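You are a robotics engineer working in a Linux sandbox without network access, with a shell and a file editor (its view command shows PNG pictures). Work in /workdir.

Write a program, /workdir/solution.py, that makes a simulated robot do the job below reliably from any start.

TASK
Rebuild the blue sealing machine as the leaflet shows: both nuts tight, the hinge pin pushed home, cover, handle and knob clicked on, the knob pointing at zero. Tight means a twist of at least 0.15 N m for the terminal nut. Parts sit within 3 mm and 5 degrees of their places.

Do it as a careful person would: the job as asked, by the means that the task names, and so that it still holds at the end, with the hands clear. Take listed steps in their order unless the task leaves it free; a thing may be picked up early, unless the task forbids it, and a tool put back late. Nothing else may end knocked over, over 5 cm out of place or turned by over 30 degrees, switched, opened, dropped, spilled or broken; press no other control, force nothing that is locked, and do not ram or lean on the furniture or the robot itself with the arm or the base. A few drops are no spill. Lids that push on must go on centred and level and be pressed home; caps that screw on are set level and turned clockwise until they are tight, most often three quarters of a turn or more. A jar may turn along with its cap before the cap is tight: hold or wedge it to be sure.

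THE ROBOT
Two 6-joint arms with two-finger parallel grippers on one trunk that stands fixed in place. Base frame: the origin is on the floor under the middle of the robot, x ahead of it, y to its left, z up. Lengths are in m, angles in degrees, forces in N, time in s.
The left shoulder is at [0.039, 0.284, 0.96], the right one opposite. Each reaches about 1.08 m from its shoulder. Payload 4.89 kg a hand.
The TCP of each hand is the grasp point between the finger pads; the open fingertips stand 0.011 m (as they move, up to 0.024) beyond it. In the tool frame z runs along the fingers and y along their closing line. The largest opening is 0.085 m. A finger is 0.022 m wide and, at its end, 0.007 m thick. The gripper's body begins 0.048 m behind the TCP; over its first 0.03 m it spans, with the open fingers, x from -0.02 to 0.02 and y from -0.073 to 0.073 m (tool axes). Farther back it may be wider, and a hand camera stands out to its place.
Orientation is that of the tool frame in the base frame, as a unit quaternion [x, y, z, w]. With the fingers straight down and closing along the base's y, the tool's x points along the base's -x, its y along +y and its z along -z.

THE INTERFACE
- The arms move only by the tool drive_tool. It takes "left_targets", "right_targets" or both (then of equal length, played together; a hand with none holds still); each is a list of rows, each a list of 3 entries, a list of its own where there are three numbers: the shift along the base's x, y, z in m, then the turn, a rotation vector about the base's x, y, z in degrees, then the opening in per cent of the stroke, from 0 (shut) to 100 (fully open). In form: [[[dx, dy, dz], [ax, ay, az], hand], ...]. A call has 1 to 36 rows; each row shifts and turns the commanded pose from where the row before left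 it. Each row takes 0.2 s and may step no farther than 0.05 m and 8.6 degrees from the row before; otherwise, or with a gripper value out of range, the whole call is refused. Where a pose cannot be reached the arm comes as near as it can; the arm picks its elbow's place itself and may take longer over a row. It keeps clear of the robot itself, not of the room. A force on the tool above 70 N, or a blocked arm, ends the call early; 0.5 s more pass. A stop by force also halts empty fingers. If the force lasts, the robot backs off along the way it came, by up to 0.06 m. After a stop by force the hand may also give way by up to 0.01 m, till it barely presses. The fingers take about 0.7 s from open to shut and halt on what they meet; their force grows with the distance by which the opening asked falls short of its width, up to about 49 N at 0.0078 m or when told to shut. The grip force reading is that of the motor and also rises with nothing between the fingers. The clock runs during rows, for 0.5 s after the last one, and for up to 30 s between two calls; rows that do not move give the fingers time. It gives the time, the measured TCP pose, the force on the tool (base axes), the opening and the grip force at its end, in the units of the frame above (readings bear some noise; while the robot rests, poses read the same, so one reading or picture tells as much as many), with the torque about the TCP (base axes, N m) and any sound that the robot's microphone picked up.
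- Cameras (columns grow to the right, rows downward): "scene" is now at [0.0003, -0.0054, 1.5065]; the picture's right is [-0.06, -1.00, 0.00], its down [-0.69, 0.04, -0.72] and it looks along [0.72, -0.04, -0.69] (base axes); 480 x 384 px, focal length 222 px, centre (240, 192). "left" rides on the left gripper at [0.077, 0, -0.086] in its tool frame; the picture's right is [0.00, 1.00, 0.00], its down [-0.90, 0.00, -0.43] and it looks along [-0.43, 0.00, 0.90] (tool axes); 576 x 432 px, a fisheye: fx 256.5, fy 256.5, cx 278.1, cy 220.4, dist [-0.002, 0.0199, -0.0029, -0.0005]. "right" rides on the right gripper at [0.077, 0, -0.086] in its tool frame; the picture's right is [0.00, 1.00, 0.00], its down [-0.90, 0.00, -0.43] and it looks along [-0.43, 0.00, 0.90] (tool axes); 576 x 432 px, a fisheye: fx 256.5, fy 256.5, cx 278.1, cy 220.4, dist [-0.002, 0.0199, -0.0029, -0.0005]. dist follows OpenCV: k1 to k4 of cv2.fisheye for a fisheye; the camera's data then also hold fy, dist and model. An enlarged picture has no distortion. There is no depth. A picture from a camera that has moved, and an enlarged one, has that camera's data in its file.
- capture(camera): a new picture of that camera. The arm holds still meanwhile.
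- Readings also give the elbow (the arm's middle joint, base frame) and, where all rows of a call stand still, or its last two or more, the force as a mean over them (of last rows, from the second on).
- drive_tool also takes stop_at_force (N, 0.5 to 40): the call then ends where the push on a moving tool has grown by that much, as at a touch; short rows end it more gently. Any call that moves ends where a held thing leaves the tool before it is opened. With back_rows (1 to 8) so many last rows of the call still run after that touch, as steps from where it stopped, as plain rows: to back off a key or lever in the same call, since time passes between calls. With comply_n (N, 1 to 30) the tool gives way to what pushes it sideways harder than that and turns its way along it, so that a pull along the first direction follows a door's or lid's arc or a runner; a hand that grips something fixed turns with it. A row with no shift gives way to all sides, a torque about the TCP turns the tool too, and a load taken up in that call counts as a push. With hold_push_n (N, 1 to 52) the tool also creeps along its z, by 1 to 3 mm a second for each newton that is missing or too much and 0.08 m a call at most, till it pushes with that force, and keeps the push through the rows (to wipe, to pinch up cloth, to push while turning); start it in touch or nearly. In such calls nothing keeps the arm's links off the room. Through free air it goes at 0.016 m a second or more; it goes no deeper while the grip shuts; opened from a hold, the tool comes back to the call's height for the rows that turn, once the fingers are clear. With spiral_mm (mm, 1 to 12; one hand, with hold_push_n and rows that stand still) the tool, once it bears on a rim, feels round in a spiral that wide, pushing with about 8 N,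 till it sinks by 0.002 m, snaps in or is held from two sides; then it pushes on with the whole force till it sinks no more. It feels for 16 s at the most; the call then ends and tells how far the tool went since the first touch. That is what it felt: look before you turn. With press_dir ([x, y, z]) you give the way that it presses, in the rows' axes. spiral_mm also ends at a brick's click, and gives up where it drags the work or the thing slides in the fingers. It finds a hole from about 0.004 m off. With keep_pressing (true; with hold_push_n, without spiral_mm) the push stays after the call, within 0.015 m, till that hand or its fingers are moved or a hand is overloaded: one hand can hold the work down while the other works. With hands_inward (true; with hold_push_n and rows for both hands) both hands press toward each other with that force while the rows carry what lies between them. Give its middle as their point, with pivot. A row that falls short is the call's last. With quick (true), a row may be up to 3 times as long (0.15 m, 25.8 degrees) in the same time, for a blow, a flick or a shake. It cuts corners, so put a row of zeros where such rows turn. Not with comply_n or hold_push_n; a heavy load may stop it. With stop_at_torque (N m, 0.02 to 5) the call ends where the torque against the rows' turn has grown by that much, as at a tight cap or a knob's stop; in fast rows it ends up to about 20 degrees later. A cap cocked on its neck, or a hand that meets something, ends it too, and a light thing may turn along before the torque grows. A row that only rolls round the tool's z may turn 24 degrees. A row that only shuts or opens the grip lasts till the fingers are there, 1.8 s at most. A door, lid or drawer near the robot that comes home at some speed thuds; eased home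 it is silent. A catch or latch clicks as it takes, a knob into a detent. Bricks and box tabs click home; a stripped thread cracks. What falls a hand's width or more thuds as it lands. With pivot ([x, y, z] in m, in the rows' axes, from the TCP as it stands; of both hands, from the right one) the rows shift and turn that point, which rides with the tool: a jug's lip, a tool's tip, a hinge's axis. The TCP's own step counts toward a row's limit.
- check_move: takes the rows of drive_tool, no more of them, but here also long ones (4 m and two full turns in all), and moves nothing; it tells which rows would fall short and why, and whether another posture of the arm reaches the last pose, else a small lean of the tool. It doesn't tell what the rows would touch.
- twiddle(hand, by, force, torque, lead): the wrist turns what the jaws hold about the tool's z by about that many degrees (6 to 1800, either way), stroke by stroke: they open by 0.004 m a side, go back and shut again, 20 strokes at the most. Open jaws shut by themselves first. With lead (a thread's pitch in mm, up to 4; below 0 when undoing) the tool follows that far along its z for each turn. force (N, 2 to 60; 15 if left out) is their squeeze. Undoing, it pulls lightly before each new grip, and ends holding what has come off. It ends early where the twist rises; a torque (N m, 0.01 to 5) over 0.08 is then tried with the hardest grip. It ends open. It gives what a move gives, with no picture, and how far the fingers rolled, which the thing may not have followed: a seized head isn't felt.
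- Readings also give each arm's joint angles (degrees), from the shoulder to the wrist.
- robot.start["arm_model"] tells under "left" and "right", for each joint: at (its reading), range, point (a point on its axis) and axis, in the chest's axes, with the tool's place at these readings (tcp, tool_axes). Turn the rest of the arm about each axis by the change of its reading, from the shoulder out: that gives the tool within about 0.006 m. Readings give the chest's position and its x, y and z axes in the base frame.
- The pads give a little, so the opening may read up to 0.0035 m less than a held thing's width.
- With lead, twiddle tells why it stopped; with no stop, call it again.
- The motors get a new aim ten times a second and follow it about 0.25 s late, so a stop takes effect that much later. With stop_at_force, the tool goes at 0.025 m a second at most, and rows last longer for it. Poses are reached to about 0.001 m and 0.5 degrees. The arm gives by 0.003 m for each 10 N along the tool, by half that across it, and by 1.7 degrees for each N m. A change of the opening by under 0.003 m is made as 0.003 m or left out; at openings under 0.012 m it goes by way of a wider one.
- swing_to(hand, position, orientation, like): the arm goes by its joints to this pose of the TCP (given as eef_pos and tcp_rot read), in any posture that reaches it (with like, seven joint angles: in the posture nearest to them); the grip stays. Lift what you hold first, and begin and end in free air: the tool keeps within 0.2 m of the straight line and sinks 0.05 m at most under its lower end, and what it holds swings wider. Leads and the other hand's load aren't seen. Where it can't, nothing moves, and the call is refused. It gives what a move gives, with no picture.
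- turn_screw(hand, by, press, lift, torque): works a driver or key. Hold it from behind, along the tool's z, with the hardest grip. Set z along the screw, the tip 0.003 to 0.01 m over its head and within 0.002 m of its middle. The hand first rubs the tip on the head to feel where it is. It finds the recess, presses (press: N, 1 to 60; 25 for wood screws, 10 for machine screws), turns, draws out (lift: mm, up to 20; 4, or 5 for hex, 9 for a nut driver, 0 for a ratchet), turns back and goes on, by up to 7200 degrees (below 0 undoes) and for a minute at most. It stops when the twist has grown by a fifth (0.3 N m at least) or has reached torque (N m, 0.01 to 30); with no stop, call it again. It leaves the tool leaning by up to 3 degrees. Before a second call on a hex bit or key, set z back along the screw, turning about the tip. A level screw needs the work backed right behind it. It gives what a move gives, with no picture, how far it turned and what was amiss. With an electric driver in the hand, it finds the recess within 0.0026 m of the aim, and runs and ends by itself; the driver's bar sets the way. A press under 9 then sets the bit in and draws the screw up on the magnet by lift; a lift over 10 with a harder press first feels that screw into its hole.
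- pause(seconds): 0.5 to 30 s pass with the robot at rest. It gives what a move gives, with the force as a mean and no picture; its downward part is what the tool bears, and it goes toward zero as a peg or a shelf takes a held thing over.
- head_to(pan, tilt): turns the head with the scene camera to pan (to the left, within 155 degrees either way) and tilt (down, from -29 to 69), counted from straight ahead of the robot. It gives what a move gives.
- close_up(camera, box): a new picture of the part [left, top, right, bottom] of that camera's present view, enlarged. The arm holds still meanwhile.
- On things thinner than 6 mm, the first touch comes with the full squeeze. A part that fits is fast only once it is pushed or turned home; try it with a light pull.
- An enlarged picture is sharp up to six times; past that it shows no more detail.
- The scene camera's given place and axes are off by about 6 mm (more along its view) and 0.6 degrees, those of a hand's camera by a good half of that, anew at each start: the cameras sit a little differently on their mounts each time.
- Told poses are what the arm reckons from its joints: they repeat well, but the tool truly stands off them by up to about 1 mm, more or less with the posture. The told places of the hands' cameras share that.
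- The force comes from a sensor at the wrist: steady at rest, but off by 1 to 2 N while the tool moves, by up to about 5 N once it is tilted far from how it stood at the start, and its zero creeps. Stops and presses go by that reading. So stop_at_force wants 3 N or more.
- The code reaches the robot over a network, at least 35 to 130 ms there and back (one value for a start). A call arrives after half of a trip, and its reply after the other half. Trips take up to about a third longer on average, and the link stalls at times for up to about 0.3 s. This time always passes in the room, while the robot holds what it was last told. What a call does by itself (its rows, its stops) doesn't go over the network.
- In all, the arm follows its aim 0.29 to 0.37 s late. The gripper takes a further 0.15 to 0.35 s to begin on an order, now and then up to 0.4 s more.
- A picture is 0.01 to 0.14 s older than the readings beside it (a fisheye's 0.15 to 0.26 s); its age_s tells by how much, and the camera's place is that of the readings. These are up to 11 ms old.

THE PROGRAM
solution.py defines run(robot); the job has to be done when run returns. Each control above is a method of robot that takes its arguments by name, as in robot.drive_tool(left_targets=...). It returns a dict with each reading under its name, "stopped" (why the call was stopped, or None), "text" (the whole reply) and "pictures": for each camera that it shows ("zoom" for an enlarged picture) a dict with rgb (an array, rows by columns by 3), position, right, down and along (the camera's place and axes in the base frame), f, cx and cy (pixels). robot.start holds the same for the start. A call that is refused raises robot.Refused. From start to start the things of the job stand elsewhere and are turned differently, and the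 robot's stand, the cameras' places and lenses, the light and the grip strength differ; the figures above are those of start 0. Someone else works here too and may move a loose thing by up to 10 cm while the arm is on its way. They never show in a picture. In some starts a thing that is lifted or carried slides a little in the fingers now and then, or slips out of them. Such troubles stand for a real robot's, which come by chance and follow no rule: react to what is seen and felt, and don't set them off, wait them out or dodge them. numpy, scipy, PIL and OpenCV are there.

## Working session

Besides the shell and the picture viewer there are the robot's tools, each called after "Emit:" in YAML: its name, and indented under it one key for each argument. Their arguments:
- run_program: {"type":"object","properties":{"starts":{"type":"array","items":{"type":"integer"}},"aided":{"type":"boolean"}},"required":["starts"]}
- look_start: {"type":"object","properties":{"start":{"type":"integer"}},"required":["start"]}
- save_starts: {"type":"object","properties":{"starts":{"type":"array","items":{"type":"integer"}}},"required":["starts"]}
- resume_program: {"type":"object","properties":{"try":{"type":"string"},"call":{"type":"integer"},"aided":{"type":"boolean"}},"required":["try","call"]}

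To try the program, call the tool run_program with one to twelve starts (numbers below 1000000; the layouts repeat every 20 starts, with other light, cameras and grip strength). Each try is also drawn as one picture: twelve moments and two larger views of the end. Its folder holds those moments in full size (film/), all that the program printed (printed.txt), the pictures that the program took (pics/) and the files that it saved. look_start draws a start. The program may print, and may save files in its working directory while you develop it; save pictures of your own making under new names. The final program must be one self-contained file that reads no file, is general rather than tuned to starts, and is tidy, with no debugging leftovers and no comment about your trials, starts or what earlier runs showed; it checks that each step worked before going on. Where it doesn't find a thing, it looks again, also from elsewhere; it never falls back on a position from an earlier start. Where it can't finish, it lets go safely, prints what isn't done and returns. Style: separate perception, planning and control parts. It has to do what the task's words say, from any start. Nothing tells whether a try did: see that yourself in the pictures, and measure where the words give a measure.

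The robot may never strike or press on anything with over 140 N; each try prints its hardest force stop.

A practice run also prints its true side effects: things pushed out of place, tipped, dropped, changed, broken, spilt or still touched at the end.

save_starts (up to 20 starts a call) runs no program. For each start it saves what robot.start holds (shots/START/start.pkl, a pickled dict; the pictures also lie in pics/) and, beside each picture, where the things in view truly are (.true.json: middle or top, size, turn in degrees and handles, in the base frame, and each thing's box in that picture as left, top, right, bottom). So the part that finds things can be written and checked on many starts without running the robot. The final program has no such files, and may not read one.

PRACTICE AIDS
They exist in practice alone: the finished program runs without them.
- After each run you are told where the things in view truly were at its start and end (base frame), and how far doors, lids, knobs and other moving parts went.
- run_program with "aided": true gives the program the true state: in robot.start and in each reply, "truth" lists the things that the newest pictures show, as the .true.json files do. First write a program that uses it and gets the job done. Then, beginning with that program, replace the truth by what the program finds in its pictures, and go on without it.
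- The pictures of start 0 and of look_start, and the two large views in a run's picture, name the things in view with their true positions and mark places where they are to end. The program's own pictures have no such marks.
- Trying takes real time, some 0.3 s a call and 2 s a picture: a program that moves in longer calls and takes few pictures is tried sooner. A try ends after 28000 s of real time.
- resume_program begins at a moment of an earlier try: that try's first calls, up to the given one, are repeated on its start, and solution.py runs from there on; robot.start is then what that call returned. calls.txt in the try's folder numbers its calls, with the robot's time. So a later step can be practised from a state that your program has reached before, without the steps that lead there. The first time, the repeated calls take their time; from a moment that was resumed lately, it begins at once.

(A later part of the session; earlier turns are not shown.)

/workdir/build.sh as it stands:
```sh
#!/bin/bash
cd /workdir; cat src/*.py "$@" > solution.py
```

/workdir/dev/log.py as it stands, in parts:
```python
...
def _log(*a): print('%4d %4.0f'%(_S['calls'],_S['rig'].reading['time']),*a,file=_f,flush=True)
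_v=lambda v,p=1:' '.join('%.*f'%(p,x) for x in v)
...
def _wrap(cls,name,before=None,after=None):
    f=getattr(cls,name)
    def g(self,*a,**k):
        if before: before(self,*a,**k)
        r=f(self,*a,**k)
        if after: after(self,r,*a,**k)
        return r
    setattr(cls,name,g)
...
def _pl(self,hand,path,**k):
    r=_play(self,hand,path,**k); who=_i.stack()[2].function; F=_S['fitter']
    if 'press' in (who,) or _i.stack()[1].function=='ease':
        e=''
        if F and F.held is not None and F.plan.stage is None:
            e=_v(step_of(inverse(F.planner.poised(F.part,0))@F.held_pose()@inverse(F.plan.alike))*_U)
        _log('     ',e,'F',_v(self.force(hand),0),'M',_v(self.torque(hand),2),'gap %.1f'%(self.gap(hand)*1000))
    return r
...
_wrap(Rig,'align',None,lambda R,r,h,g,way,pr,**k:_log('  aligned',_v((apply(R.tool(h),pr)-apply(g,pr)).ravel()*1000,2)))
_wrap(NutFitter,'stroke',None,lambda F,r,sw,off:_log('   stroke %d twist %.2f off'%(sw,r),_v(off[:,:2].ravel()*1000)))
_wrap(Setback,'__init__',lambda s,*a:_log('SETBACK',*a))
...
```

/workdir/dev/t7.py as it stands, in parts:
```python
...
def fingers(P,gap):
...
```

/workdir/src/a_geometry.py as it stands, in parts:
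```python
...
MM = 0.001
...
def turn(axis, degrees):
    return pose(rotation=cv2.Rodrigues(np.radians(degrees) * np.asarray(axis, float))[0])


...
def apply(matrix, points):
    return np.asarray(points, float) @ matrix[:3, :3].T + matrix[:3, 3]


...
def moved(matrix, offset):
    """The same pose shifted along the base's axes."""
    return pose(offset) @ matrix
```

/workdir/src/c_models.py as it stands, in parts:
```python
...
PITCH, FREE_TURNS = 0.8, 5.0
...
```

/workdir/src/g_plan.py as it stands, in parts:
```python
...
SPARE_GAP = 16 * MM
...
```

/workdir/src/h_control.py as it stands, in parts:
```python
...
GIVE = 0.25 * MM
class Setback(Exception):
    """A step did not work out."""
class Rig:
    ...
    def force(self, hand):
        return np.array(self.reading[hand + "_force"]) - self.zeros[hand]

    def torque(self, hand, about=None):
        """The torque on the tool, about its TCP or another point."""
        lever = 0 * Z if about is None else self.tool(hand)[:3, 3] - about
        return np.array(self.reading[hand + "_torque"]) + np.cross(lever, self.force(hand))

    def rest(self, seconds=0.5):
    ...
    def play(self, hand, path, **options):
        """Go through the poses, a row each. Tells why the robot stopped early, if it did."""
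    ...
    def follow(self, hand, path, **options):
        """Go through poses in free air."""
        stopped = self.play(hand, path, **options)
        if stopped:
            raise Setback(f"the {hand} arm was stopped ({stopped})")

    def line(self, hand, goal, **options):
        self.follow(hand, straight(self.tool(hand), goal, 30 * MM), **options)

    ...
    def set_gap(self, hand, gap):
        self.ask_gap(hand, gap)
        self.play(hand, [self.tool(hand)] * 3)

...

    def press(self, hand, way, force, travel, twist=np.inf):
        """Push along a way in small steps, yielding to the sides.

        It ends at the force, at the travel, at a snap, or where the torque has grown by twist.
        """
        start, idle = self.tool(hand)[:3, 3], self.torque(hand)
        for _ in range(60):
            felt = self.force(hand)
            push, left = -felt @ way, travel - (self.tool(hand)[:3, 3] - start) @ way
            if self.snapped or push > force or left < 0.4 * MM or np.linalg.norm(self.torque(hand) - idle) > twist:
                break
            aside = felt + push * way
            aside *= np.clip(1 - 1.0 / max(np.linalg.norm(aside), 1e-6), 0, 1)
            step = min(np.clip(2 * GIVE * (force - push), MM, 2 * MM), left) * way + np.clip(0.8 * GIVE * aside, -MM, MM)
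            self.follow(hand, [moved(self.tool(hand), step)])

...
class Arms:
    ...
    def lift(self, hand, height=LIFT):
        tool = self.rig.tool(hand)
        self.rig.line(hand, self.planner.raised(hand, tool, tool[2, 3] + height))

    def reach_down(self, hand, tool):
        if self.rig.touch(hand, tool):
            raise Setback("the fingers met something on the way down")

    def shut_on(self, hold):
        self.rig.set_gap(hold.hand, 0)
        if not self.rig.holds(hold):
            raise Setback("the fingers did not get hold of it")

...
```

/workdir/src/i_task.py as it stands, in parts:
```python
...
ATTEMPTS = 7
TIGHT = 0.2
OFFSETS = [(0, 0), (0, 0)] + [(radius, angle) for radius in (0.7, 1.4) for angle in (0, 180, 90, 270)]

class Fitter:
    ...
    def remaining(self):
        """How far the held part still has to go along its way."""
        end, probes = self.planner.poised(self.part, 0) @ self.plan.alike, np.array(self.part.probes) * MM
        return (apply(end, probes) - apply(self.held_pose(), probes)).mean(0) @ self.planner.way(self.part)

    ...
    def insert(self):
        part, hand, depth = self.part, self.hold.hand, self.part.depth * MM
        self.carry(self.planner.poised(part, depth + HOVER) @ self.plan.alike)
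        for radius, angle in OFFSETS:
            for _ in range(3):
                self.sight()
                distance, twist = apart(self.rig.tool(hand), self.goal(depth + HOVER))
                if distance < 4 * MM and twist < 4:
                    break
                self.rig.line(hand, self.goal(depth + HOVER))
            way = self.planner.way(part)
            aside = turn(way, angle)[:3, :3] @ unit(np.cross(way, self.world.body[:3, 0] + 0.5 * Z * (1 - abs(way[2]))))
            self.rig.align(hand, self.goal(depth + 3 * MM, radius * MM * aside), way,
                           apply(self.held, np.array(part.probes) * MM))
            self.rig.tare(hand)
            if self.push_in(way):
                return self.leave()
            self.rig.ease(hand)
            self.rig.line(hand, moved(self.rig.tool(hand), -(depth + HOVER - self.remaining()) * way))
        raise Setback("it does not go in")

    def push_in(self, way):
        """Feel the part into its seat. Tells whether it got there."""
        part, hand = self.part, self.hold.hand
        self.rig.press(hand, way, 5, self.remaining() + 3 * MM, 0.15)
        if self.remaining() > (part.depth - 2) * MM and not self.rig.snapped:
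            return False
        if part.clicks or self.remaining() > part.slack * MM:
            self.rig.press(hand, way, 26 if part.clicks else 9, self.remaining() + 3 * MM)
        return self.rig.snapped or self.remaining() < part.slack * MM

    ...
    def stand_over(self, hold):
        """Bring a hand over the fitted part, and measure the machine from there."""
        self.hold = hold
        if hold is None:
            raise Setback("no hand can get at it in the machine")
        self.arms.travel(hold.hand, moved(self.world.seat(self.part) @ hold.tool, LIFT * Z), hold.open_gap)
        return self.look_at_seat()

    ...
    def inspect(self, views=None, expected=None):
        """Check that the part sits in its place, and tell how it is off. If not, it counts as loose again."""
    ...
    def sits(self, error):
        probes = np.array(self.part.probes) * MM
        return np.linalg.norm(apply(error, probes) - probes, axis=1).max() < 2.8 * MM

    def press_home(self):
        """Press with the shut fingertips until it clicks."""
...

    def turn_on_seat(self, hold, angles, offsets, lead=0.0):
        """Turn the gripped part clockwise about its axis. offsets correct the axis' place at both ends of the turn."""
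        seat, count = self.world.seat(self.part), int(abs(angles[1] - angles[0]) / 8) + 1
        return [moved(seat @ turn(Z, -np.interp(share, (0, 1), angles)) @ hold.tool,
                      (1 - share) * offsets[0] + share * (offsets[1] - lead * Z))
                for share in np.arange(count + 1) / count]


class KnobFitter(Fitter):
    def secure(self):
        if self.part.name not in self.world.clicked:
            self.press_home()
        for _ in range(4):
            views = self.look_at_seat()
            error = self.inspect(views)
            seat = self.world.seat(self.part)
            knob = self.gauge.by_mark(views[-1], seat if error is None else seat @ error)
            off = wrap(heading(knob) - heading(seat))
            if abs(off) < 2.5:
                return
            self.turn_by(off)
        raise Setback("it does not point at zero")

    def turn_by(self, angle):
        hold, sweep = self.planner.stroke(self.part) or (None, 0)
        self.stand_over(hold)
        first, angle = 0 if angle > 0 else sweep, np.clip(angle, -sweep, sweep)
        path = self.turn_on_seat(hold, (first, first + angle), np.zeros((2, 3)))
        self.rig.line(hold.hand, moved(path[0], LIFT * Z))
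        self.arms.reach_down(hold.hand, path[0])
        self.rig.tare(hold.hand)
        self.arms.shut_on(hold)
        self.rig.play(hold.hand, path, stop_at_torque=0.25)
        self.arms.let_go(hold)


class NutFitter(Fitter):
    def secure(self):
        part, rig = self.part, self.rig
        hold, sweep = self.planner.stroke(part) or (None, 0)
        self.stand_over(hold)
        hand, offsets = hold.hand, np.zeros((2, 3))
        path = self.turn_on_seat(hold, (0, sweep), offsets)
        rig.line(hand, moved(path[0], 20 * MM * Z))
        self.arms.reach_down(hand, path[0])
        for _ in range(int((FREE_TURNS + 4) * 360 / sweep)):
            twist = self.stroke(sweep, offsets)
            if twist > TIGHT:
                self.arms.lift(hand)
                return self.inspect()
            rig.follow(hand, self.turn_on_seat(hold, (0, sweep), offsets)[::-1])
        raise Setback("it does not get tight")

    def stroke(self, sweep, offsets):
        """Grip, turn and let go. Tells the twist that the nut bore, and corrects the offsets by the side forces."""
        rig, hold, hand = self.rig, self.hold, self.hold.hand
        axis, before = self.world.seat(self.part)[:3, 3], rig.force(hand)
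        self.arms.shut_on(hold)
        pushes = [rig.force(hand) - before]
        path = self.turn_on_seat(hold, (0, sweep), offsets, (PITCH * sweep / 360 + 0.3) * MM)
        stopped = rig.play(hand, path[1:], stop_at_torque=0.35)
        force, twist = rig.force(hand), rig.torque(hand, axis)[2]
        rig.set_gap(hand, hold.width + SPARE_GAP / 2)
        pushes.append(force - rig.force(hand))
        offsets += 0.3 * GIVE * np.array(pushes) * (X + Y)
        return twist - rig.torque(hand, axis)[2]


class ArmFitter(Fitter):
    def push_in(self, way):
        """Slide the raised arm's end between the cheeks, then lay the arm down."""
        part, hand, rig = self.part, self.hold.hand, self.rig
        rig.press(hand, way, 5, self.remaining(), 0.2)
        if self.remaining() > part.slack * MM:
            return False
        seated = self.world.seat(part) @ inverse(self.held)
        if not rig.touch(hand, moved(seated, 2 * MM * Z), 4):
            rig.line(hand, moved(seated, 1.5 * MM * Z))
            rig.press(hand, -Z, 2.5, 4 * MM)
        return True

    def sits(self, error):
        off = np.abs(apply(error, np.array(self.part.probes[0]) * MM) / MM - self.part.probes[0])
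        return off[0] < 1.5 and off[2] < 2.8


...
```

Emit:
run_program:
  starts: [0]

```text
start 0: the program ran to its end; ended at 676 s after 422 calls; force stops 0; side effects: none; picture: runs/026_start0/film.png
truly, at the start (base frame, m): sealing machine body middle [0.792, -0.039, 0.781], turned -85.0 degrees; insulating bar middle [0.679, 0.139, 0.736], turned -93.0 degrees; heating strip middle [0.66, -0.048, 0.748], turned -93.0 degrees; pressing arm middle [0.7, -0.304, 0.751], turned -88.0 degrees; hinge pin middle [0.777, -0.258, 0.755], turned -110.0 degrees; terminal nut middle [0.802, 0.303, 0.736], turned -9.0 degrees; terminal nut middle [0.795, 0.145, 0.736], turned 72.0 degrees; strip cover middle [0.715, 0.279, 0.738], turned -115.0 degrees; arm handle middle [0.886, 0.225, 0.737], turned 77.0 degrees; timer knob middle [0.914, -0.321, 0.738], turned -123.0 degrees; strip rest middle [0.66, -0.048, 0.738], turned -93.0 degrees; pin rest middle [0.777, -0.259, 0.743], turned -110.0 degrees
truly, at the end (base frame, m): sealing machine body middle [0.79, -0.039, 0.781], turned -85.0 degrees; insulating bar middle [0.804, -0.01, 0.785], turned 95.0 degrees; heating strip middle [0.804, -0.011, 0.793], turned -85.0 degrees; pressing arm middle [0.7, -0.304, 0.751], turned -88.0 degrees; terminal nut middle [0.802, 0.303, 0.736], turned -9.0 degrees; terminal nut middle [0.797, 0.072, 0.802], turned -52.0 degrees; strip cover middle [0.715, 0.279, 0.738], turned -115.0 degrees; arm handle middle [0.886, 0.225, 0.737], turned 77.0 degrees; timer knob middle [0.757, -0.012, 0.787], turned -85.0 degrees
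strip: it does not sit in its place
strip: the fingers did not get hold of it
strip: the fingers did not get hold of it
strip: the fingers did not get hold of it
first nut: drive_tool was refused (row 1 steps farther than a row can; nothing moved)
first nut: drive_tool was refused (row 1 steps farther than a row can; nothing moved)
first nut: drive_tool was refused (row 1 steps farther than a row can; nothing moved)
first nut: drive_tool was refused (row 1 steps farther than a row can; nothing moved)
first nut: drive_tool was refused (row 1 steps farther than a row can; nothing moved)
first nut: drive_tool was refused (row 1 steps farther than a row can; nothing moved)
first nut: drive_tool was refused (row 1 steps farther than a row can; nothing moved)
Gave up, because drive_tool was refused (row 1 steps farther than a row can; nothing moved). Not done: first nut, second nut, cover, arm, pin, handle.
```

```bash
cd /workdir && cut -c1-150 runs/026_start0/log.txt | head -190
```

```text
   9   13    f001_calibrate d 6.2 -5.4 -6.7 0.2 0.0 0.2 sup 0.87 n 462
  16   22    f002_calibrate d 1.4 -2.2 -4.8 -0.1 0.0 -0.2 sup 0.87 n 406
  18   22    f003_fit_body d -0.0 -0.1 0.0 -0.0 0.0 0.0 sup 0.82 n 376
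  18   22    f004_find_leaflet d 12.3 -7.8 0.7 0.0 0.0 -5.4 sup 0.93 n 32
  18   22    f005_find_leaflet d 0.2 -1.1 4.0 0.0 -0.0 0.1 sup 0.93 n 86
  21   38    f006_fit_body d -0.0 -0.0 -0.0 -0.0 -0.0 -0.0 sup 0.87 n 289
  28   44  find arm 0.699 -0.306 0.726 -88
  28   44  find strip 0.658 -0.049 0.743 87
  28   44  find bar 0.678 0.138 0.728 86
  28   44  find cover 0.714 0.278 0.728 65
  28   44  find handle 0.886 0.225 0.728 78
  28   44  find pin 0.777 -0.260 0.752 -110
  28   44  find knob 0.912 -0.320 0.728 -122
  28   44  find first nut 0.795 0.144 0.728 6
  28   44  find second nut 0.802 0.303 0.728 3
  28   44 ===== knob real 56 cpu 28
  28   44  plan right lean 0 yaw 135 at 0 0 8 cost 0.0 src 0.912 -0.320 0.728 -122 
  32   69    f007_loose d -0.0 2.2 0.3 -0.0 -0.0 -0.8 sup 0.91 n 41
  35   71    f008_loose d -0.0 0.2 -0.2 -0.0 -0.0 -0.7 sup 0.93 n 40
  37   75   shut gap 23.5 force 49
  42   83    f009_held d -0.4 0.3 1.0 0.1 0.7 0.8 sup 0.80 n 137
  42   83    f010_machine d 0.0 0.8 0.3 -0.1 0.2 -0.1 sup 0.79 n 498
  45   88   aligned -0.16 0.18 -0.33
  47   90       -0.2 0.1 9.8 0.1 0.1 0.1 F 0 0 0 M 0.06 0.16 0.01 gap 23.5
  48   91       -0.4 0.2 8.2 0.1 0.1 0.1 F 0 -0 0 M 0.10 0.16 0.01 gap 23.5
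  49   92       -0.2 -0.0 5.9 0.1 0.1 0.1 F 1 0 0 M 0.04 0.17 0.02 gap 23.5
  50   92       -0.5 -0.1 4.1 0.1 0.1 0.1 F -0 0 -1 M 0.07 0.05 0.01 gap 23.5
  51   93       -0.5 -0.1 2.0 0.1 0.1 0.1 F -1 -0 -0 M 0.09 -0.01 0.02 gap 23.5
  52   94       -0.4 -0.0 1.6 0.1 0.1 0.1 F -1 -1 3 M 0.08 0.04 0.03 gap 23.5
  53   95       -0.3 -0.0 1.6 0.1 0.1 0.1 F -2 -1 4 M 0.05 0.02 0.02 gap 23.5
  54   96       -0.3 0.1 1.5 0.1 0.1 0.1 F -2 -1 5 M 0.04 0.06 0.03 gap 23.5
  55   97       -0.1 0.2 1.4 0.2 -0.0 0.1 F -3 -1 9 M 0.03 0.04 0.03 gap 23.5
  56   98    ! drive_tool stopped: None heard: snap
  56   98       0.1 -0.2 0.4 0.3 -0.1 0.2 F -1 -1 11 M -0.09 0.10 0.05 gap 23.5
  57   99        F 1 -0 7 M -0.06 0.04 0.02 gap 23.5
  58  100        F -1 -0 4 M -0.06 0.05 0.05 gap 23.5
  59  101        F 2 1 2 M -0.06 0.00 0.07 gap 23.5
  64  104    f011_machine d -0.3 -0.1 -0.0 -0.1 0.2 -0.0 sup 0.80 n 595
  64  104    f012_fitted d 0.3 -0.2 0.2 -0.8 -0.6 0.0 sup 0.90 n 124
  64  104 ===== bar real 114 cpu 32
  64  104  plan right lean 0 yaw 0 at 0 0 10 cost 0.0 src 0.678 0.138 0.728 86 
  68  112    f013_loose d 1.8 -1.6 -1.3 -0.0 0.0 0.2 sup 0.95 n 60
  71  115    f014_loose d -0.1 0.1 -0.1 -0.0 -0.0 0.1 sup 0.93 n 67
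  73  119   shut gap 13.9 force 48
  79  128    f015_held d -1.1 -0.0 1.6 0.0 0.7 -0.2 sup 0.79 n 226
  79  128    f016_machine d 1.0 0.1 0.4 -0.1 -0.2 -0.0 sup 0.78 n 496
  84  136   aligned -0.28 0.05 -0.59 -0.16 0.06 -0.88
  86  138       0.1 -0.1 5.3 0.3 -0.2 -0.1 F 0 0 -0 M 0.08 0.01 -0.01 gap 13.9
  87  139       0.0 -0.0 3.0 0.3 -0.2 -0.1 F 0 0 -0 M 0.09 0.01 0.00 gap 13.9
  88  140       0.0 -0.1 0.9 0.3 -0.2 -0.1 F 1 0 -1 M 0.04 0.07 0.00 gap 13.9
  89  140       -0.2 -0.0 0.5 0.2 0.1 -0.1 F 0 0 3 M 0.12 0.09 0.03 gap 13.9
  90  141       -0.2 -0.0 0.5 0.2 0.1 0.1 F -1 -0 5 M 0.05 0.13 0.04 gap 13.9
  91  142        F 0 0 2 M 0.05 0.10 0.02 gap 13.9
  96  146    f017_machine d 0.1 0.0 0.0 -0.0 -0.1 -0.0 sup 0.67 n 572
  96  146    f018_fitted d 0.8 0.1 -1.1 -0.0 0.1 0.1 sup 0.88 n 106
  96  146 ===== strip real 157 cpu 36
  96  146  plan right lean 0 yaw 0 at 0 0 3 cost 0.0 src 0.658 -0.049 0.743 87 
  99  155    f019_loose d 0.6 -0.9 1.1 0.0 -0.1 0.1 sup 0.91 n 245
 102  157    f020_loose d -0.3 0.0 0.1 -0.0 -0.1 0.0 sup 0.88 n 262
 104  162   shut gap 4.8 force 46
 110  167    f021_held d -0.2 0.2 -0.6 0.0 -0.3 0.0 sup 0.71 n 417
 110  167    f022_machine d -1.4 -0.2 -0.1 -0.0 0.2 0.1 sup 0.79 n 300
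 115  175   aligned -0.12 -0.09 -0.02 0.04 -0.08 0.38
 117  177       0.2 -0.3 15.9 -0.1 -0.1 0.1 F -1 -0 0 M 0.12 0.00 0.00 gap 4.8
 118  178       0.1 -0.2 14.0 -0.1 -0.1 0.1 F -1 -1 0 M 0.16 -0.01 0.00 gap 4.8
 123  180    f023_held d -0.3 -0.1 -0.5 0.0 -0.2 0.1 sup 0.74 n 415
 123  180    f024_machine d 0.4 -0.2 0.0 -0.0 0.1 -0.0 sup 0.78 n 259
 126  185   aligned 0.29 0.11 0.02 -0.02 0.09 -0.06
 128  187       -0.1 0.1 16.0 0.3 0.0 -0.1 F 0 -0 0 M 0.10 -0.03 0.00 gap 4.8
 129  188       -0.2 0.1 13.7 0.3 0.0 -0.1 F 0 -0 0 M 0.10 0.01 0.01 gap 4.8
 130  189       -0.2 -0.0 11.7 0.3 0.0 -0.1 F 1 -0 0 M 0.07 0.05 0.01 gap 4.8
 131  190       -0.2 -0.0 9.6 0.3 0.0 -0.1 F 0 0 0 M 0.00 0.02 0.00 gap 4.8
 132  191       -0.2 0.1 7.4 0.3 0.0 -0.1 F 0 -1 0 M 0.16 0.02 0.03 gap 4.8
 133  192       0.0 0.1 5.6 0.3 0.0 -0.1 F 0 -1 -0 M 0.18 0.00 0.02 gap 4.8
 134  193       0.0 -0.1 3.6 0.3 0.0 -0.1 F 1 -0 0 M 0.10 0.05 0.03 gap 4.8
 135  194       -0.1 0.1 2.1 0.3 0.0 -0.1 F 1 -0 1 M 0.09 0.06 0.02 gap 4.8
 136  195       0.0 0.0 -0.4 0.3 0.0 -0.1 F 0 0 0 M 0.00 0.00 0.00 gap 4.8
 137  196       -0.5 0.1 -1.6 0.3 0.0 -0.1 F -0 -0 3 M 0.05 0.10 0.01 gap 4.8
 138  196       -0.4 0.1 -1.7 0.3 0.2 -0.1 F -0 -0 4 M 0.01 0.10 0.00 gap 4.8
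 139  197       -0.4 0.1 -1.7 0.3 0.2 -0.1 F -1 -0 6 M -0.01 0.12 0.01 gap 4.8
 140  198       -0.4 0.1 -1.7 0.3 0.2 -0.1 F -1 -1 8 M 0.00 0.16 0.02 gap 4.8
 141  199       -0.4 0.1 -1.7 0.3 0.2 -0.1 F -2 -1 9 M 0.01 0.18 0.02 gap 4.8
 142  200        F -0 -0 6 M 0.00 0.14 0.02 gap 4.8
 143  201        F -0 -0 4 M 0.02 0.10 0.01 gap 4.8
 144  202        F 1 0 3 M -0.01 0.10 0.00 gap 4.8
 149  206    f025_machine d -0.2 0.5 -0.0 -0.0 0.2 -0.2 sup 0.69 n 383
 149  206    f026_fitted d 0.2 -0.7 -1.7 0.2 1.4 -0.1 sup 0.86 n 195
 149  206 SETBACK it does not sit in its place
 151  211  plan right lean 0 yaw 0 at 0 0 3 cost 0.0 src 0.805 -0.012 0.788 -86 
 154  219    f027_loose d 0.6 -0.1 0.5 -0.0 -0.0 0.1 sup 0.77 n 105
 157  221    f028_loose d 0.1 0.0 3.1 -0.0 -0.1 -0.1 sup 0.93 n 138
 160  224    f029_loose d 0.0 0.3 -0.5 0.0 -0.0 -0.0 sup 0.92 n 138
 162  228 SETBACK the fingers did not get hold of it
 164  230  plan right lean 0 yaw 0 at 0 0 3 cost 0.0 src 0.805 -0.013 0.791 -86 
 167  234    f030_loose d 0.2 -0.2 0.4 -0.0 -0.0 0.0 sup 0.91 n 129
 170  236    f031_loose d -0.1 -0.1 0.0 0.0 -0.0 -0.0 sup 0.93 n 138
 172  240 SETBACK the fingers did not get hold of it
 174  243  plan right lean 0 yaw 0 at 0 0 3 cost 0.0 src 0.805 -0.013 0.791 -86 
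 177  246    f032_loose d -2.1 -3.8 -1.1 -0.0 0.0 0.3 sup 0.67 n 183
 180  248    f033_loose d 2.2 5.0 0.6 -0.0 -0.0 0.1 sup 0.92 n 169
 183  251    f034_loose d -0.5 0.0 -0.5 0.0 -0.0 -0.1 sup 0.90 n 136
 185  254 SETBACK the fingers did not get hold of it
 187  258  plan right lean 0 yaw 0 at 0 0 3 cost 0.0 src 0.806 -0.012 0.790 -86 
 190  261    f035_loose d 0.4 -1.1 0.3 0.0 -0.0 -0.1 sup 0.88 n 128
 193  263    f036_loose d -0.0 0.0 -0.3 -0.0 -0.0 0.0 sup 0.92 n 137
 195  267   shut gap 4.8 force 46
 201  271    f037_held d -0.5 0.1 1.8 -0.0 -1.1 -0.2 sup 0.77 n 430
 201  271    f038_machine d 1.0 -0.2 0.0 0.0 -0.1 0.0 sup 0.64 n 260
 203  276   aligned -0.21 0.09 -0.20 -0.23 0.09 0.16
 205  278       0.4 0.0 15.7 0.0 0.1 0.0 F 1 -0 0 M 0.09 0.08 -0.01 gap 4.8
 206  279       0.2 -0.2 13.5 0.0 0.1 0.0 F 1 0 -0 M 0.06 0.14 0.01 gap 4.8
 211  281    f039_held d -0.1 -0.4 -0.2 0.0 -0.1 0.1 sup 0.77 n 433
 211  281    f040_machine d -0.1 -0.1 -0.0 0.0 0.0 0.1 sup 0.66 n 264
 218  292   aligned -0.09 0.36 -0.04 -0.16 0.35 0.67
 220  294       -0.3 -0.3 16.0 -0.1 0.2 0.0 F 0 1 -0 M 0.00 0.07 -0.01 gap 4.8
 221  295       -0.2 -0.2 13.8 -0.1 0.2 0.0 F 0 0 -0 M 0.06 0.06 0.01 gap 4.8
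 222  296       -0.1 -0.3 11.9 -0.1 0.2 0.0 F -0 1 1 M -0.02 0.04 0.02 gap 4.8
 223  296       -0.2 -0.2 9.6 -0.1 0.2 0.0 F 0 -0 0 M 0.08 0.10 0.01 gap 4.8
 224  297       -0.2 -0.4 7.7 -0.1 0.2 0.0 F -0 -0 0 M 0.13 -0.03 0.01 gap 4.8
 225  298       0.0 -0.2 5.8 -0.1 0.2 0.0 F 0 0 -0 M 0.04 0.06 0.01 gap 4.8
 226  299       -0.1 -0.4 3.6 -0.1 0.2 0.0 F 1 1 -0 M -0.01 0.12 0.01 gap 4.8
 227  300       -0.2 -0.3 1.5 -0.1 0.2 0.0 F -0 0 -0 M 0.04 0.04 0.01 gap 4.8
 228  301       -0.3 -0.2 1.3 -0.1 0.2 -0.1 F -1 0 3 M 0.00 0.01 0.00 gap 4.8
 229  302       -0.3 -0.2 1.3 -0.1 0.2 -0.1 F -1 0 4 M -0.01 0.04 0.00 gap 4.8
 230  303       -0.3 -0.1 1.3 -0.1 0.2 -0.1 F -1 -0 5 M -0.03 0.07 0.00 gap 4.8
 231  304        F -1 0 4 M -0.02 0.05 -0.01 gap 4.8
 232  305        F -0 0 2 M -0.01 0.03 0.00 gap 4.8
 237  309    f041_machine d 0.5 0.2 0.3 0.0 -0.1 0.1 sup 0.59 n 368
 237  309    f042_fitted d 0.5 -0.1 0.3 -0.1 0.8 -0.2 sup 0.81 n 229
 237  309 ===== first nut real 359 cpu 56
 237  309  plan left lean 0 yaw 0 at 0 0 8 cost 0.0 src 0.795 0.144 0.728 6 
 241  322    f043_loose d 1.3 0.9 0.9 0.0 0.0 -0.0 sup 0.83 n 48
 244  325    f044_loose d -0.6 -0.0 0.6 0.0 0.0 0.0 sup 0.86 n 48
 246  328   shut gap 22.8 force 49
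 251  335    f045_held d 0.4 0.0 -0.3 -0.0 -0.7 -0.0 sup 0.71 n 173
 251  335    f046_machine d -1.5 0.6 1.0 0.0 0.0 0.1 sup 0.76 n 327
 252  337   aligned -0.07 -0.06 0.24
 254  339       -0.1 0.2 10.6 0.0 -0.1 0.0 F 0 0 0 M -0.06 -0.13 0.00 gap 22.8
 255  340       -0.0 0.0 8.8 0.0 -0.1 0.0 F 0 0 0 M -0.11 -0.13 0.01 gap 22.8
 256  341       0.1 0.0 6.5 0.0 -0.1 0.0 F 0 -0 0 M -0.03 -0.09 0.01 gap 22.8
 257  342       0.1 0.0 4.7 0.0 -0.1 0.0 F 0 0 -0 M -0.08 -0.09 0.01 gap 22.8
 258  343       -0.1 0.0 2.4 0.0 -0.1 0.0 F 0 0 -0 M -0.10 -0.08 -0.01 gap 22.8
 259  344       0.4 -0.3 0.3 -0.0 -0.2 0.1 F -1 -1 -0 M -0.06 -0.09 0.00 gap 22.8
 260  345       0.3 -0.4 0.3 -0.1 -0.1 0.0 F -4 0 4 M -0.02 -0.02 0.01 gap 22.8
 261  346        F -0 -0 3 M -0.06 -0.07 0.01 gap 22.8
 268  358    f047_machine d -1.7 -0.9 -0.4 -0.1 0.0 0.0 sup 0.81 n 252
 273  369    stroke 120 twist 0.02 off 0.0 0.0 0.4 -0.1
 277  381    stroke 120 twist 0.02 off -0.1 -0.1 0.4 -0.4
 281  393    stroke 120 twist -0.01 off -0.2 -0.1 0.5 -0.7
 285  405    stroke 120 twist -0.01 off -0.4 -0.3 0.6 -0.8
 289  416    stroke 120 twist 0.01 off -0.3 -0.2 0.6 -0.9
 293  428    stroke 120 twist -0.02 off -0.2 -0.1 0.6 -0.8
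 297  440    stroke 120 twist 0.02 off -0.2 -0.1 0.3 -1.1
 301  452    stroke 120 twist 0.02 off -0.6 -0.3 -0.0 -1.1
 305  464    stroke 120 twist 0.02 off -0.8 -0.4 0.0 -1.2
 309  475    stroke 120 twist 0.02 off -0.7 -0.3 0.0 -1.0
 313  489    stroke 120 twist -0.00 off -0.8 -0.3 0.0 -1.0
 317  500    stroke 120 twist 0.03 off -0.6 -0.2 0.1 -0.9
 321  512    stroke 120 twist 0.03 off -0.8 -0.1 -0.2 -1.1
 325  524    stroke 120 twist 0.03 off -1.0 -0.3 0.0 -1.0
 329  535    stroke 120 twist 0.01 off -0.9 -0.2 0.0 -1.1
 333  548    stroke 120 twist 0.02 off -1.0 -0.2 -0.3 -0.8
 337  560    stroke 120 twist 0.03 off -1.0 -0.2 -0.6 -0.8
 341  571    stroke 120 twist 0.07 off -1.2 -0.4 -0.8 -1.0
 344  579    ! drive_tool stopped: stopped in row 5 (left hand): the torque grew by the amount asked; the commanded pose is now the measured one heard
 345  581    stroke 120 twist -0.31 off -1.4 -0.3 -0.8 -1.0
 345  581 SETBACK drive_tool was refused (row 1 steps farther than a row can; nothing moved)
 351  587    f048_machine d -0.1 -0.7 -0.3 -0.0 0.1 0.3 sup 0.83 n 250
 355  594    ! drive_tool stopped: stopped in row 3 (left hand): the torque grew by the amount asked; the commanded pose is now the measured one heard
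 356  596    stroke 120 twist -0.36 off 0.0 -0.0 0.1 -0.0
 356  596 SETBACK drive_tool was refused (row 1 steps farther than a row can; nothing moved)
 362  602    f049_machine d 0.1 -0.2 -0.1 -0.0 0.1 0.0 sup 0.83 n 249
 366  608    ! drive_tool stopped: stopped in row 3 (left hand): the torque grew by the amount asked; the commanded pose is now the measured one heard
 367  609    stroke 120 twist -0.36 off -0.1 -0.1 0.0 0.0
 367  609 SETBACK drive_tool was refused (row 1 steps farther than a row can; nothing moved)
 373  616    f050_machine d -0.2 0.2 0.1 -0.1 0.1 0.0 sup 0.85 n 250
 377  622    ! drive_tool stopped: stopped in row 3 (left hand): the torque grew by the amount asked; the commanded pose is now the measured one heard
 378  624    stroke 120 twist -0.37 off -0.0 -0.0 0.0 0.0
 378  624 SETBACK drive_tool was refused (row 1 steps farther than a row can; nothing moved)
 384  630    f051_machine d -0.1 -0.0 -0.1 -0.0 0.1 -0.0 sup 0.84 n 250
 388  636    ! drive_tool stopped: stopped in row 3 (left hand): the torque grew by the amount asked; the commanded pose is now the measured one heard
 389  638    stroke 120 twist -0.38 off -0.1 -0.0 0.0 0.0
 389  638 SETBACK drive_tool was refused (row 1 steps farther than a row can; nothing moved)
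 395  644    f052_machine d 0.1 -0.3 0.3 -0.1 0.1 0.0 sup 0.84 n 250
 399  651    ! drive_tool stopped: stopped in row 3 (left hand): the torque grew by the amount asked; the commanded pose is now the measured one heard
 400  653    stroke 120 twist -0.34 off 0.2 0.2 0.1 -0.0
 400  653 SETBACK drive_tool was refused (row 1 steps farther than a row can; nothing moved)
 406  659    f053_machine d 0.1 0.2 0.0 -0.0 0.1 0.0 sup 0.85 n 250
 410  666    ! drive_tool stopped: stopped in row 3 (left hand): the torque grew by the amount asked; the commanded pose is now the measured one heard
 411  667    stroke 120 twist -0.33 off -0.1 -0.1 -0.0 0.0
```

```bash
cd /workdir && python3 - <<'E'
s=open('src/h_control.py').read()
s=s.replace('''    def press(self, hand, way, force, travel, twist=np.inf):
        """Push along a way in small steps, yielding to the sides.

        It ends at the force, at the travel, at a snap, or where the torque has grown by twist.
        """
        start, idle = self.tool(hand)[:3, 3], self.torque(hand)
''','''    def press(self, hand, way, force, travel):
        """Push along a way in small steps, yielding to the sides, up to the force, the travel or a snap."""
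        start = self.tool(hand)[:3, 3]
''').replace(" or left < 0.4 * MM or np.linalg.norm(self.torque(hand) - idle) > twist:"," or left < 0.4 * MM:")
s=s.replace('''    def torque(self, hand, about=None):
        """The torque on the tool, about its TCP or another point."""
        lever = 0 * Z if about is None else self.tool(hand)[:3, 3] - about
        return np.array(self.reading[hand + "_torque"]) + np.cross(lever, self.force(hand))
''','''    def twist(self, hand, point):
        """The torque on the tool about the upright through a point."""
        return self.reading[hand + "_torque"][2] + np.cross(self.tool(hand)[:3, 3] - point, self.force(hand))[2]
''')
open('src/h_control.py','w').write(s)
s=open('src/i_task.py').read()
s=s.replace("self.remaining() + 3 * MM, 0.15)","self.remaining() + 3 * MM)").replace("self.remaining(), 0.2)","self.remaining())")
s=s.replace('''        probes = np.array(self.part.probes) * MM
        return np.linalg.norm(apply(error, probes) - probes, axis=1).max() < 2.8 * MM
''','''        probes = np.array(self.part.probes) * MM
        off = apply(error, probes) - probes
        return np.linalg.norm(off[:, :2], axis=1).max() < 3 * MM and off[:, 2].max() < 3 * MM
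''').replace("return off[0] < 1.5 and off[2] < 2.8","return off[0] < 1.5 and off[2] < 3.5")
old=s[s.index("    def turn_on_seat"):s.index("class KnobFitter")]
new='''    def swing(self, first, last, stride=8):
        """The tool's poses as it turns clockwise about the seat's axis from one angle to another."""
        seat, count = self.world.seat(self.part), int(abs(last - first) / stride) + 1
        return [seat @ turn(Z, -angle) @ self.hold.tool for angle in np.linspace(first, last, count + 1)]


'''
s=s.replace(old,new)
s=s.replace("path = self.turn_on_seat(hold, (first, first + angle), np.zeros((2, 3)))","path = self.swing(first, first + angle, 4)").replace("self.rig.play(hold.hand, path, stop_at_torque=0.25)","self.rig.follow(hold.hand, path)")
old=s[s.index("class NutFitter"):s.index("class ArmFitter")]
new='''class NutFitter(Fitter):
    def secure(self):
        """Run the nut down with a light grip, which slips before it can do harm, then tighten it by the torque."""
        rig = self.rig
        hold, self.sweep = self.planner.stroke(self.part) or (None, 0)
        self.stand_over(hold)
        self.offsets = np.zeros((2, 3))
        rig.line(hold.hand, moved(self.arc(0, 0)[0], 20 * MM * Z))
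        self.arms.reach_down(hold.hand, self.arc(0, 0)[0])
        for _ in range(int((FREE_TURNS + 4) * 360 / self.sweep)):
            if self.run_down() > SNUG and self.tighten() > TIGHT:
                self.arms.lift(hold.hand)
                self.inspect()
                return
        raise Setback("it does not get tight")

    def arc(self, first, last, stride=8, lead=0.0):
        """A swing that allows for where the stud's axis is felt to be at both ends of the sweep."""
        path = self.swing(first, last, stride)
        return [moved(tool, (1 - share) * self.offsets[0] + share * (self.offsets[1] - lead * Z))
                for tool, share in zip(path, np.linspace(first, last, len(path)) / self.sweep)]

    def loads(self):
        hand = self.hold.hand
        return np.r_[self.rig.force(hand), self.rig.twist(hand, self.world.seat(self.part)[:3, 3])]

    def unhand(self):
        """Open the fingers. Tells the force and the twist that they bore."""
        before = self.loads()
        self.rig.set_gap(self.hold.hand, self.hold.width + SPARE_GAP / 2)
        return before - self.loads()

    def run_down(self):
        """One stroke and back. Tells the twist at its end."""
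        rig, hand, idle = self.rig, self.hold.hand, self.loads()
        rig.set_gap(hand, self.hold.width - 2 * MM)
        first = self.loads() - idle
        rig.follow(hand, self.arc(0, self.sweep, lead=(PITCH * self.sweep / 360 + 0.3) * MM)[1:])
        last = self.unhand()
        self.offsets += 0.3 * GIVE * np.array([first[:3], last[:3]]) * (X + Y)
        rig.follow(hand, self.arc(self.sweep, 0, 16)[1:], quick=True)
        return last[3]

    def tighten(self):
        """Turn by small steps with the full grip, until the twist is well over what is needed. Tells that twist."""
        rig, hand, idle = self.rig, self.hold.hand, self.loads()
        self.arms.shut_on(self.hold)
        for angle in range(5, self.sweep + 1, 5):
            rig.follow(hand, self.arc(angle - 5, angle)[1:])
            if (self.loads() - idle)[3] > TIGHT + 0.05:
                break
        twist = self.unhand()[3]
        rig.follow(hand, self.arc(angle, 0)[1:])
        return twist


'''
s=s.replace(old,new).replace("TIGHT = 0.2\n","SNUG, TIGHT = 0.06, 0.19\n")
open('src/i_task.py','w').write(s)
s=open('dev/log.py').read()
s=s.replace("_v(self.torque(hand),2)","_v(self.reading[hand+'_torque'],2)")
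s=s.replace("_wrap(NutFitter,'stroke',None,lambda F,r,sw,off:_log('   stroke %d twist %.2f off'%(sw,r),_v(off[:,:2].ravel()*1000)))","""def _un(F): _S['gf']=F.rig.reading[F.hold.hand+'_grasp_force']
_wrap(NutFitter,'unhand',_un,lambda F,r:_log('   ',_i.stack()[2].function,F.sweep,'grip %.0f twist %.2f F'%(_S['gf'],r[3]),_v(r[:3],0),'off',_v(F.offsets[:,:2].ravel()*1000)))""")
s=s.replace("if 'press' in (who,) or","if who in ('press','tighten') or _i.stack()[3].function=='~' or")
open('dev/log.py','w').write(s)
E
sed -n 235,240p runs/026_start0/calls.txt | cut -c1-150; echo /workdir/runs/026_start0/state_first_nut.pkl > resume.txt; ./build.sh dev/log.py
```

```text
235 308.6 s pause
236 308.6 s capture
237 308.7 s close_up
238 316.2 s drive_tool
239 321.2 s drive_tool
240 322.3 s pause
```

Emit:
resume_program:
  try: "026_start0"
  call: 237

```text
start 0: the program ran to its end; ended at 1067 s after 444 calls; force stops 0; side effects: none; picture: runs/027_start0/film.png
truly, at the start (base frame, m): sealing machine body middle [0.792, -0.039, 0.781], turned -85.0 degrees; insulating bar middle [0.679, 0.139, 0.736], turned -93.0 degrees; heating strip middle [0.66, -0.048, 0.748], turned -93.0 degrees; pressing arm middle [0.7, -0.304, 0.751], turned -88.0 degrees; hinge pin middle [0.777, -0.258, 0.755], turned -110.0 degrees; terminal nut middle [0.802, 0.303, 0.736], turned -9.0 degrees; terminal nut middle [0.795, 0.145, 0.736], turned 72.0 degrees; strip cover middle [0.715, 0.279, 0.738], turned -115.0 degrees; arm handle middle [0.886, 0.225, 0.737], turned 77.0 degrees; timer knob middle [0.914, -0.321, 0.738], turned -123.0 degrees; strip rest middle [0.66, -0.048, 0.738], turned -93.0 degrees; pin rest middle [0.777, -0.259, 0.743], turned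 -110.0 degrees
truly, at the end (base frame, m): sealing machine body middle [0.79, -0.039, 0.781], turned -85.0 degrees; insulating bar middle [0.804, -0.01, 0.785], turned 95.0 degrees; heating strip middle [0.804, -0.011, 0.793], turned -85.0 degrees; pressing arm middle [0.806, -0.037, 0.816], turned -85.0 degrees; hinge pin middle [0.745, -0.248, 0.747], turned -113.0 degrees; terminal nut middle [0.811, -0.093, 0.802], turned -68.0 degrees; terminal nut middle [0.797, 0.072, 0.802], turned -37.0 degrees; strip cover middle [0.804, -0.011, 0.787], turned -85.0 degrees; arm handle middle [0.886, 0.225, 0.737], turned 77.0 degrees; timer knob middle [0.757, -0.012, 0.787], turned -85.0 degrees
first nut: the left arm was stopped (stopped in row 9 (left hand): the held thing left the tool; the commanded pose is now the measured one)
second nut: the right arm was stopped (stopped in row 16 (right hand): the held thing left the tool; the commanded pose is now the measured one)
pin: the machine is not made out under the hand
pin: the fingers did not get hold of it
pin: the fingers did not get hold of it
pin: the fingers did not get hold of it
pin: the fingers did not get hold of it
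pin: the fingers did not get hold of it
pin: the fingers did not get hold of it
gave up the fingers did not get hold of it
```

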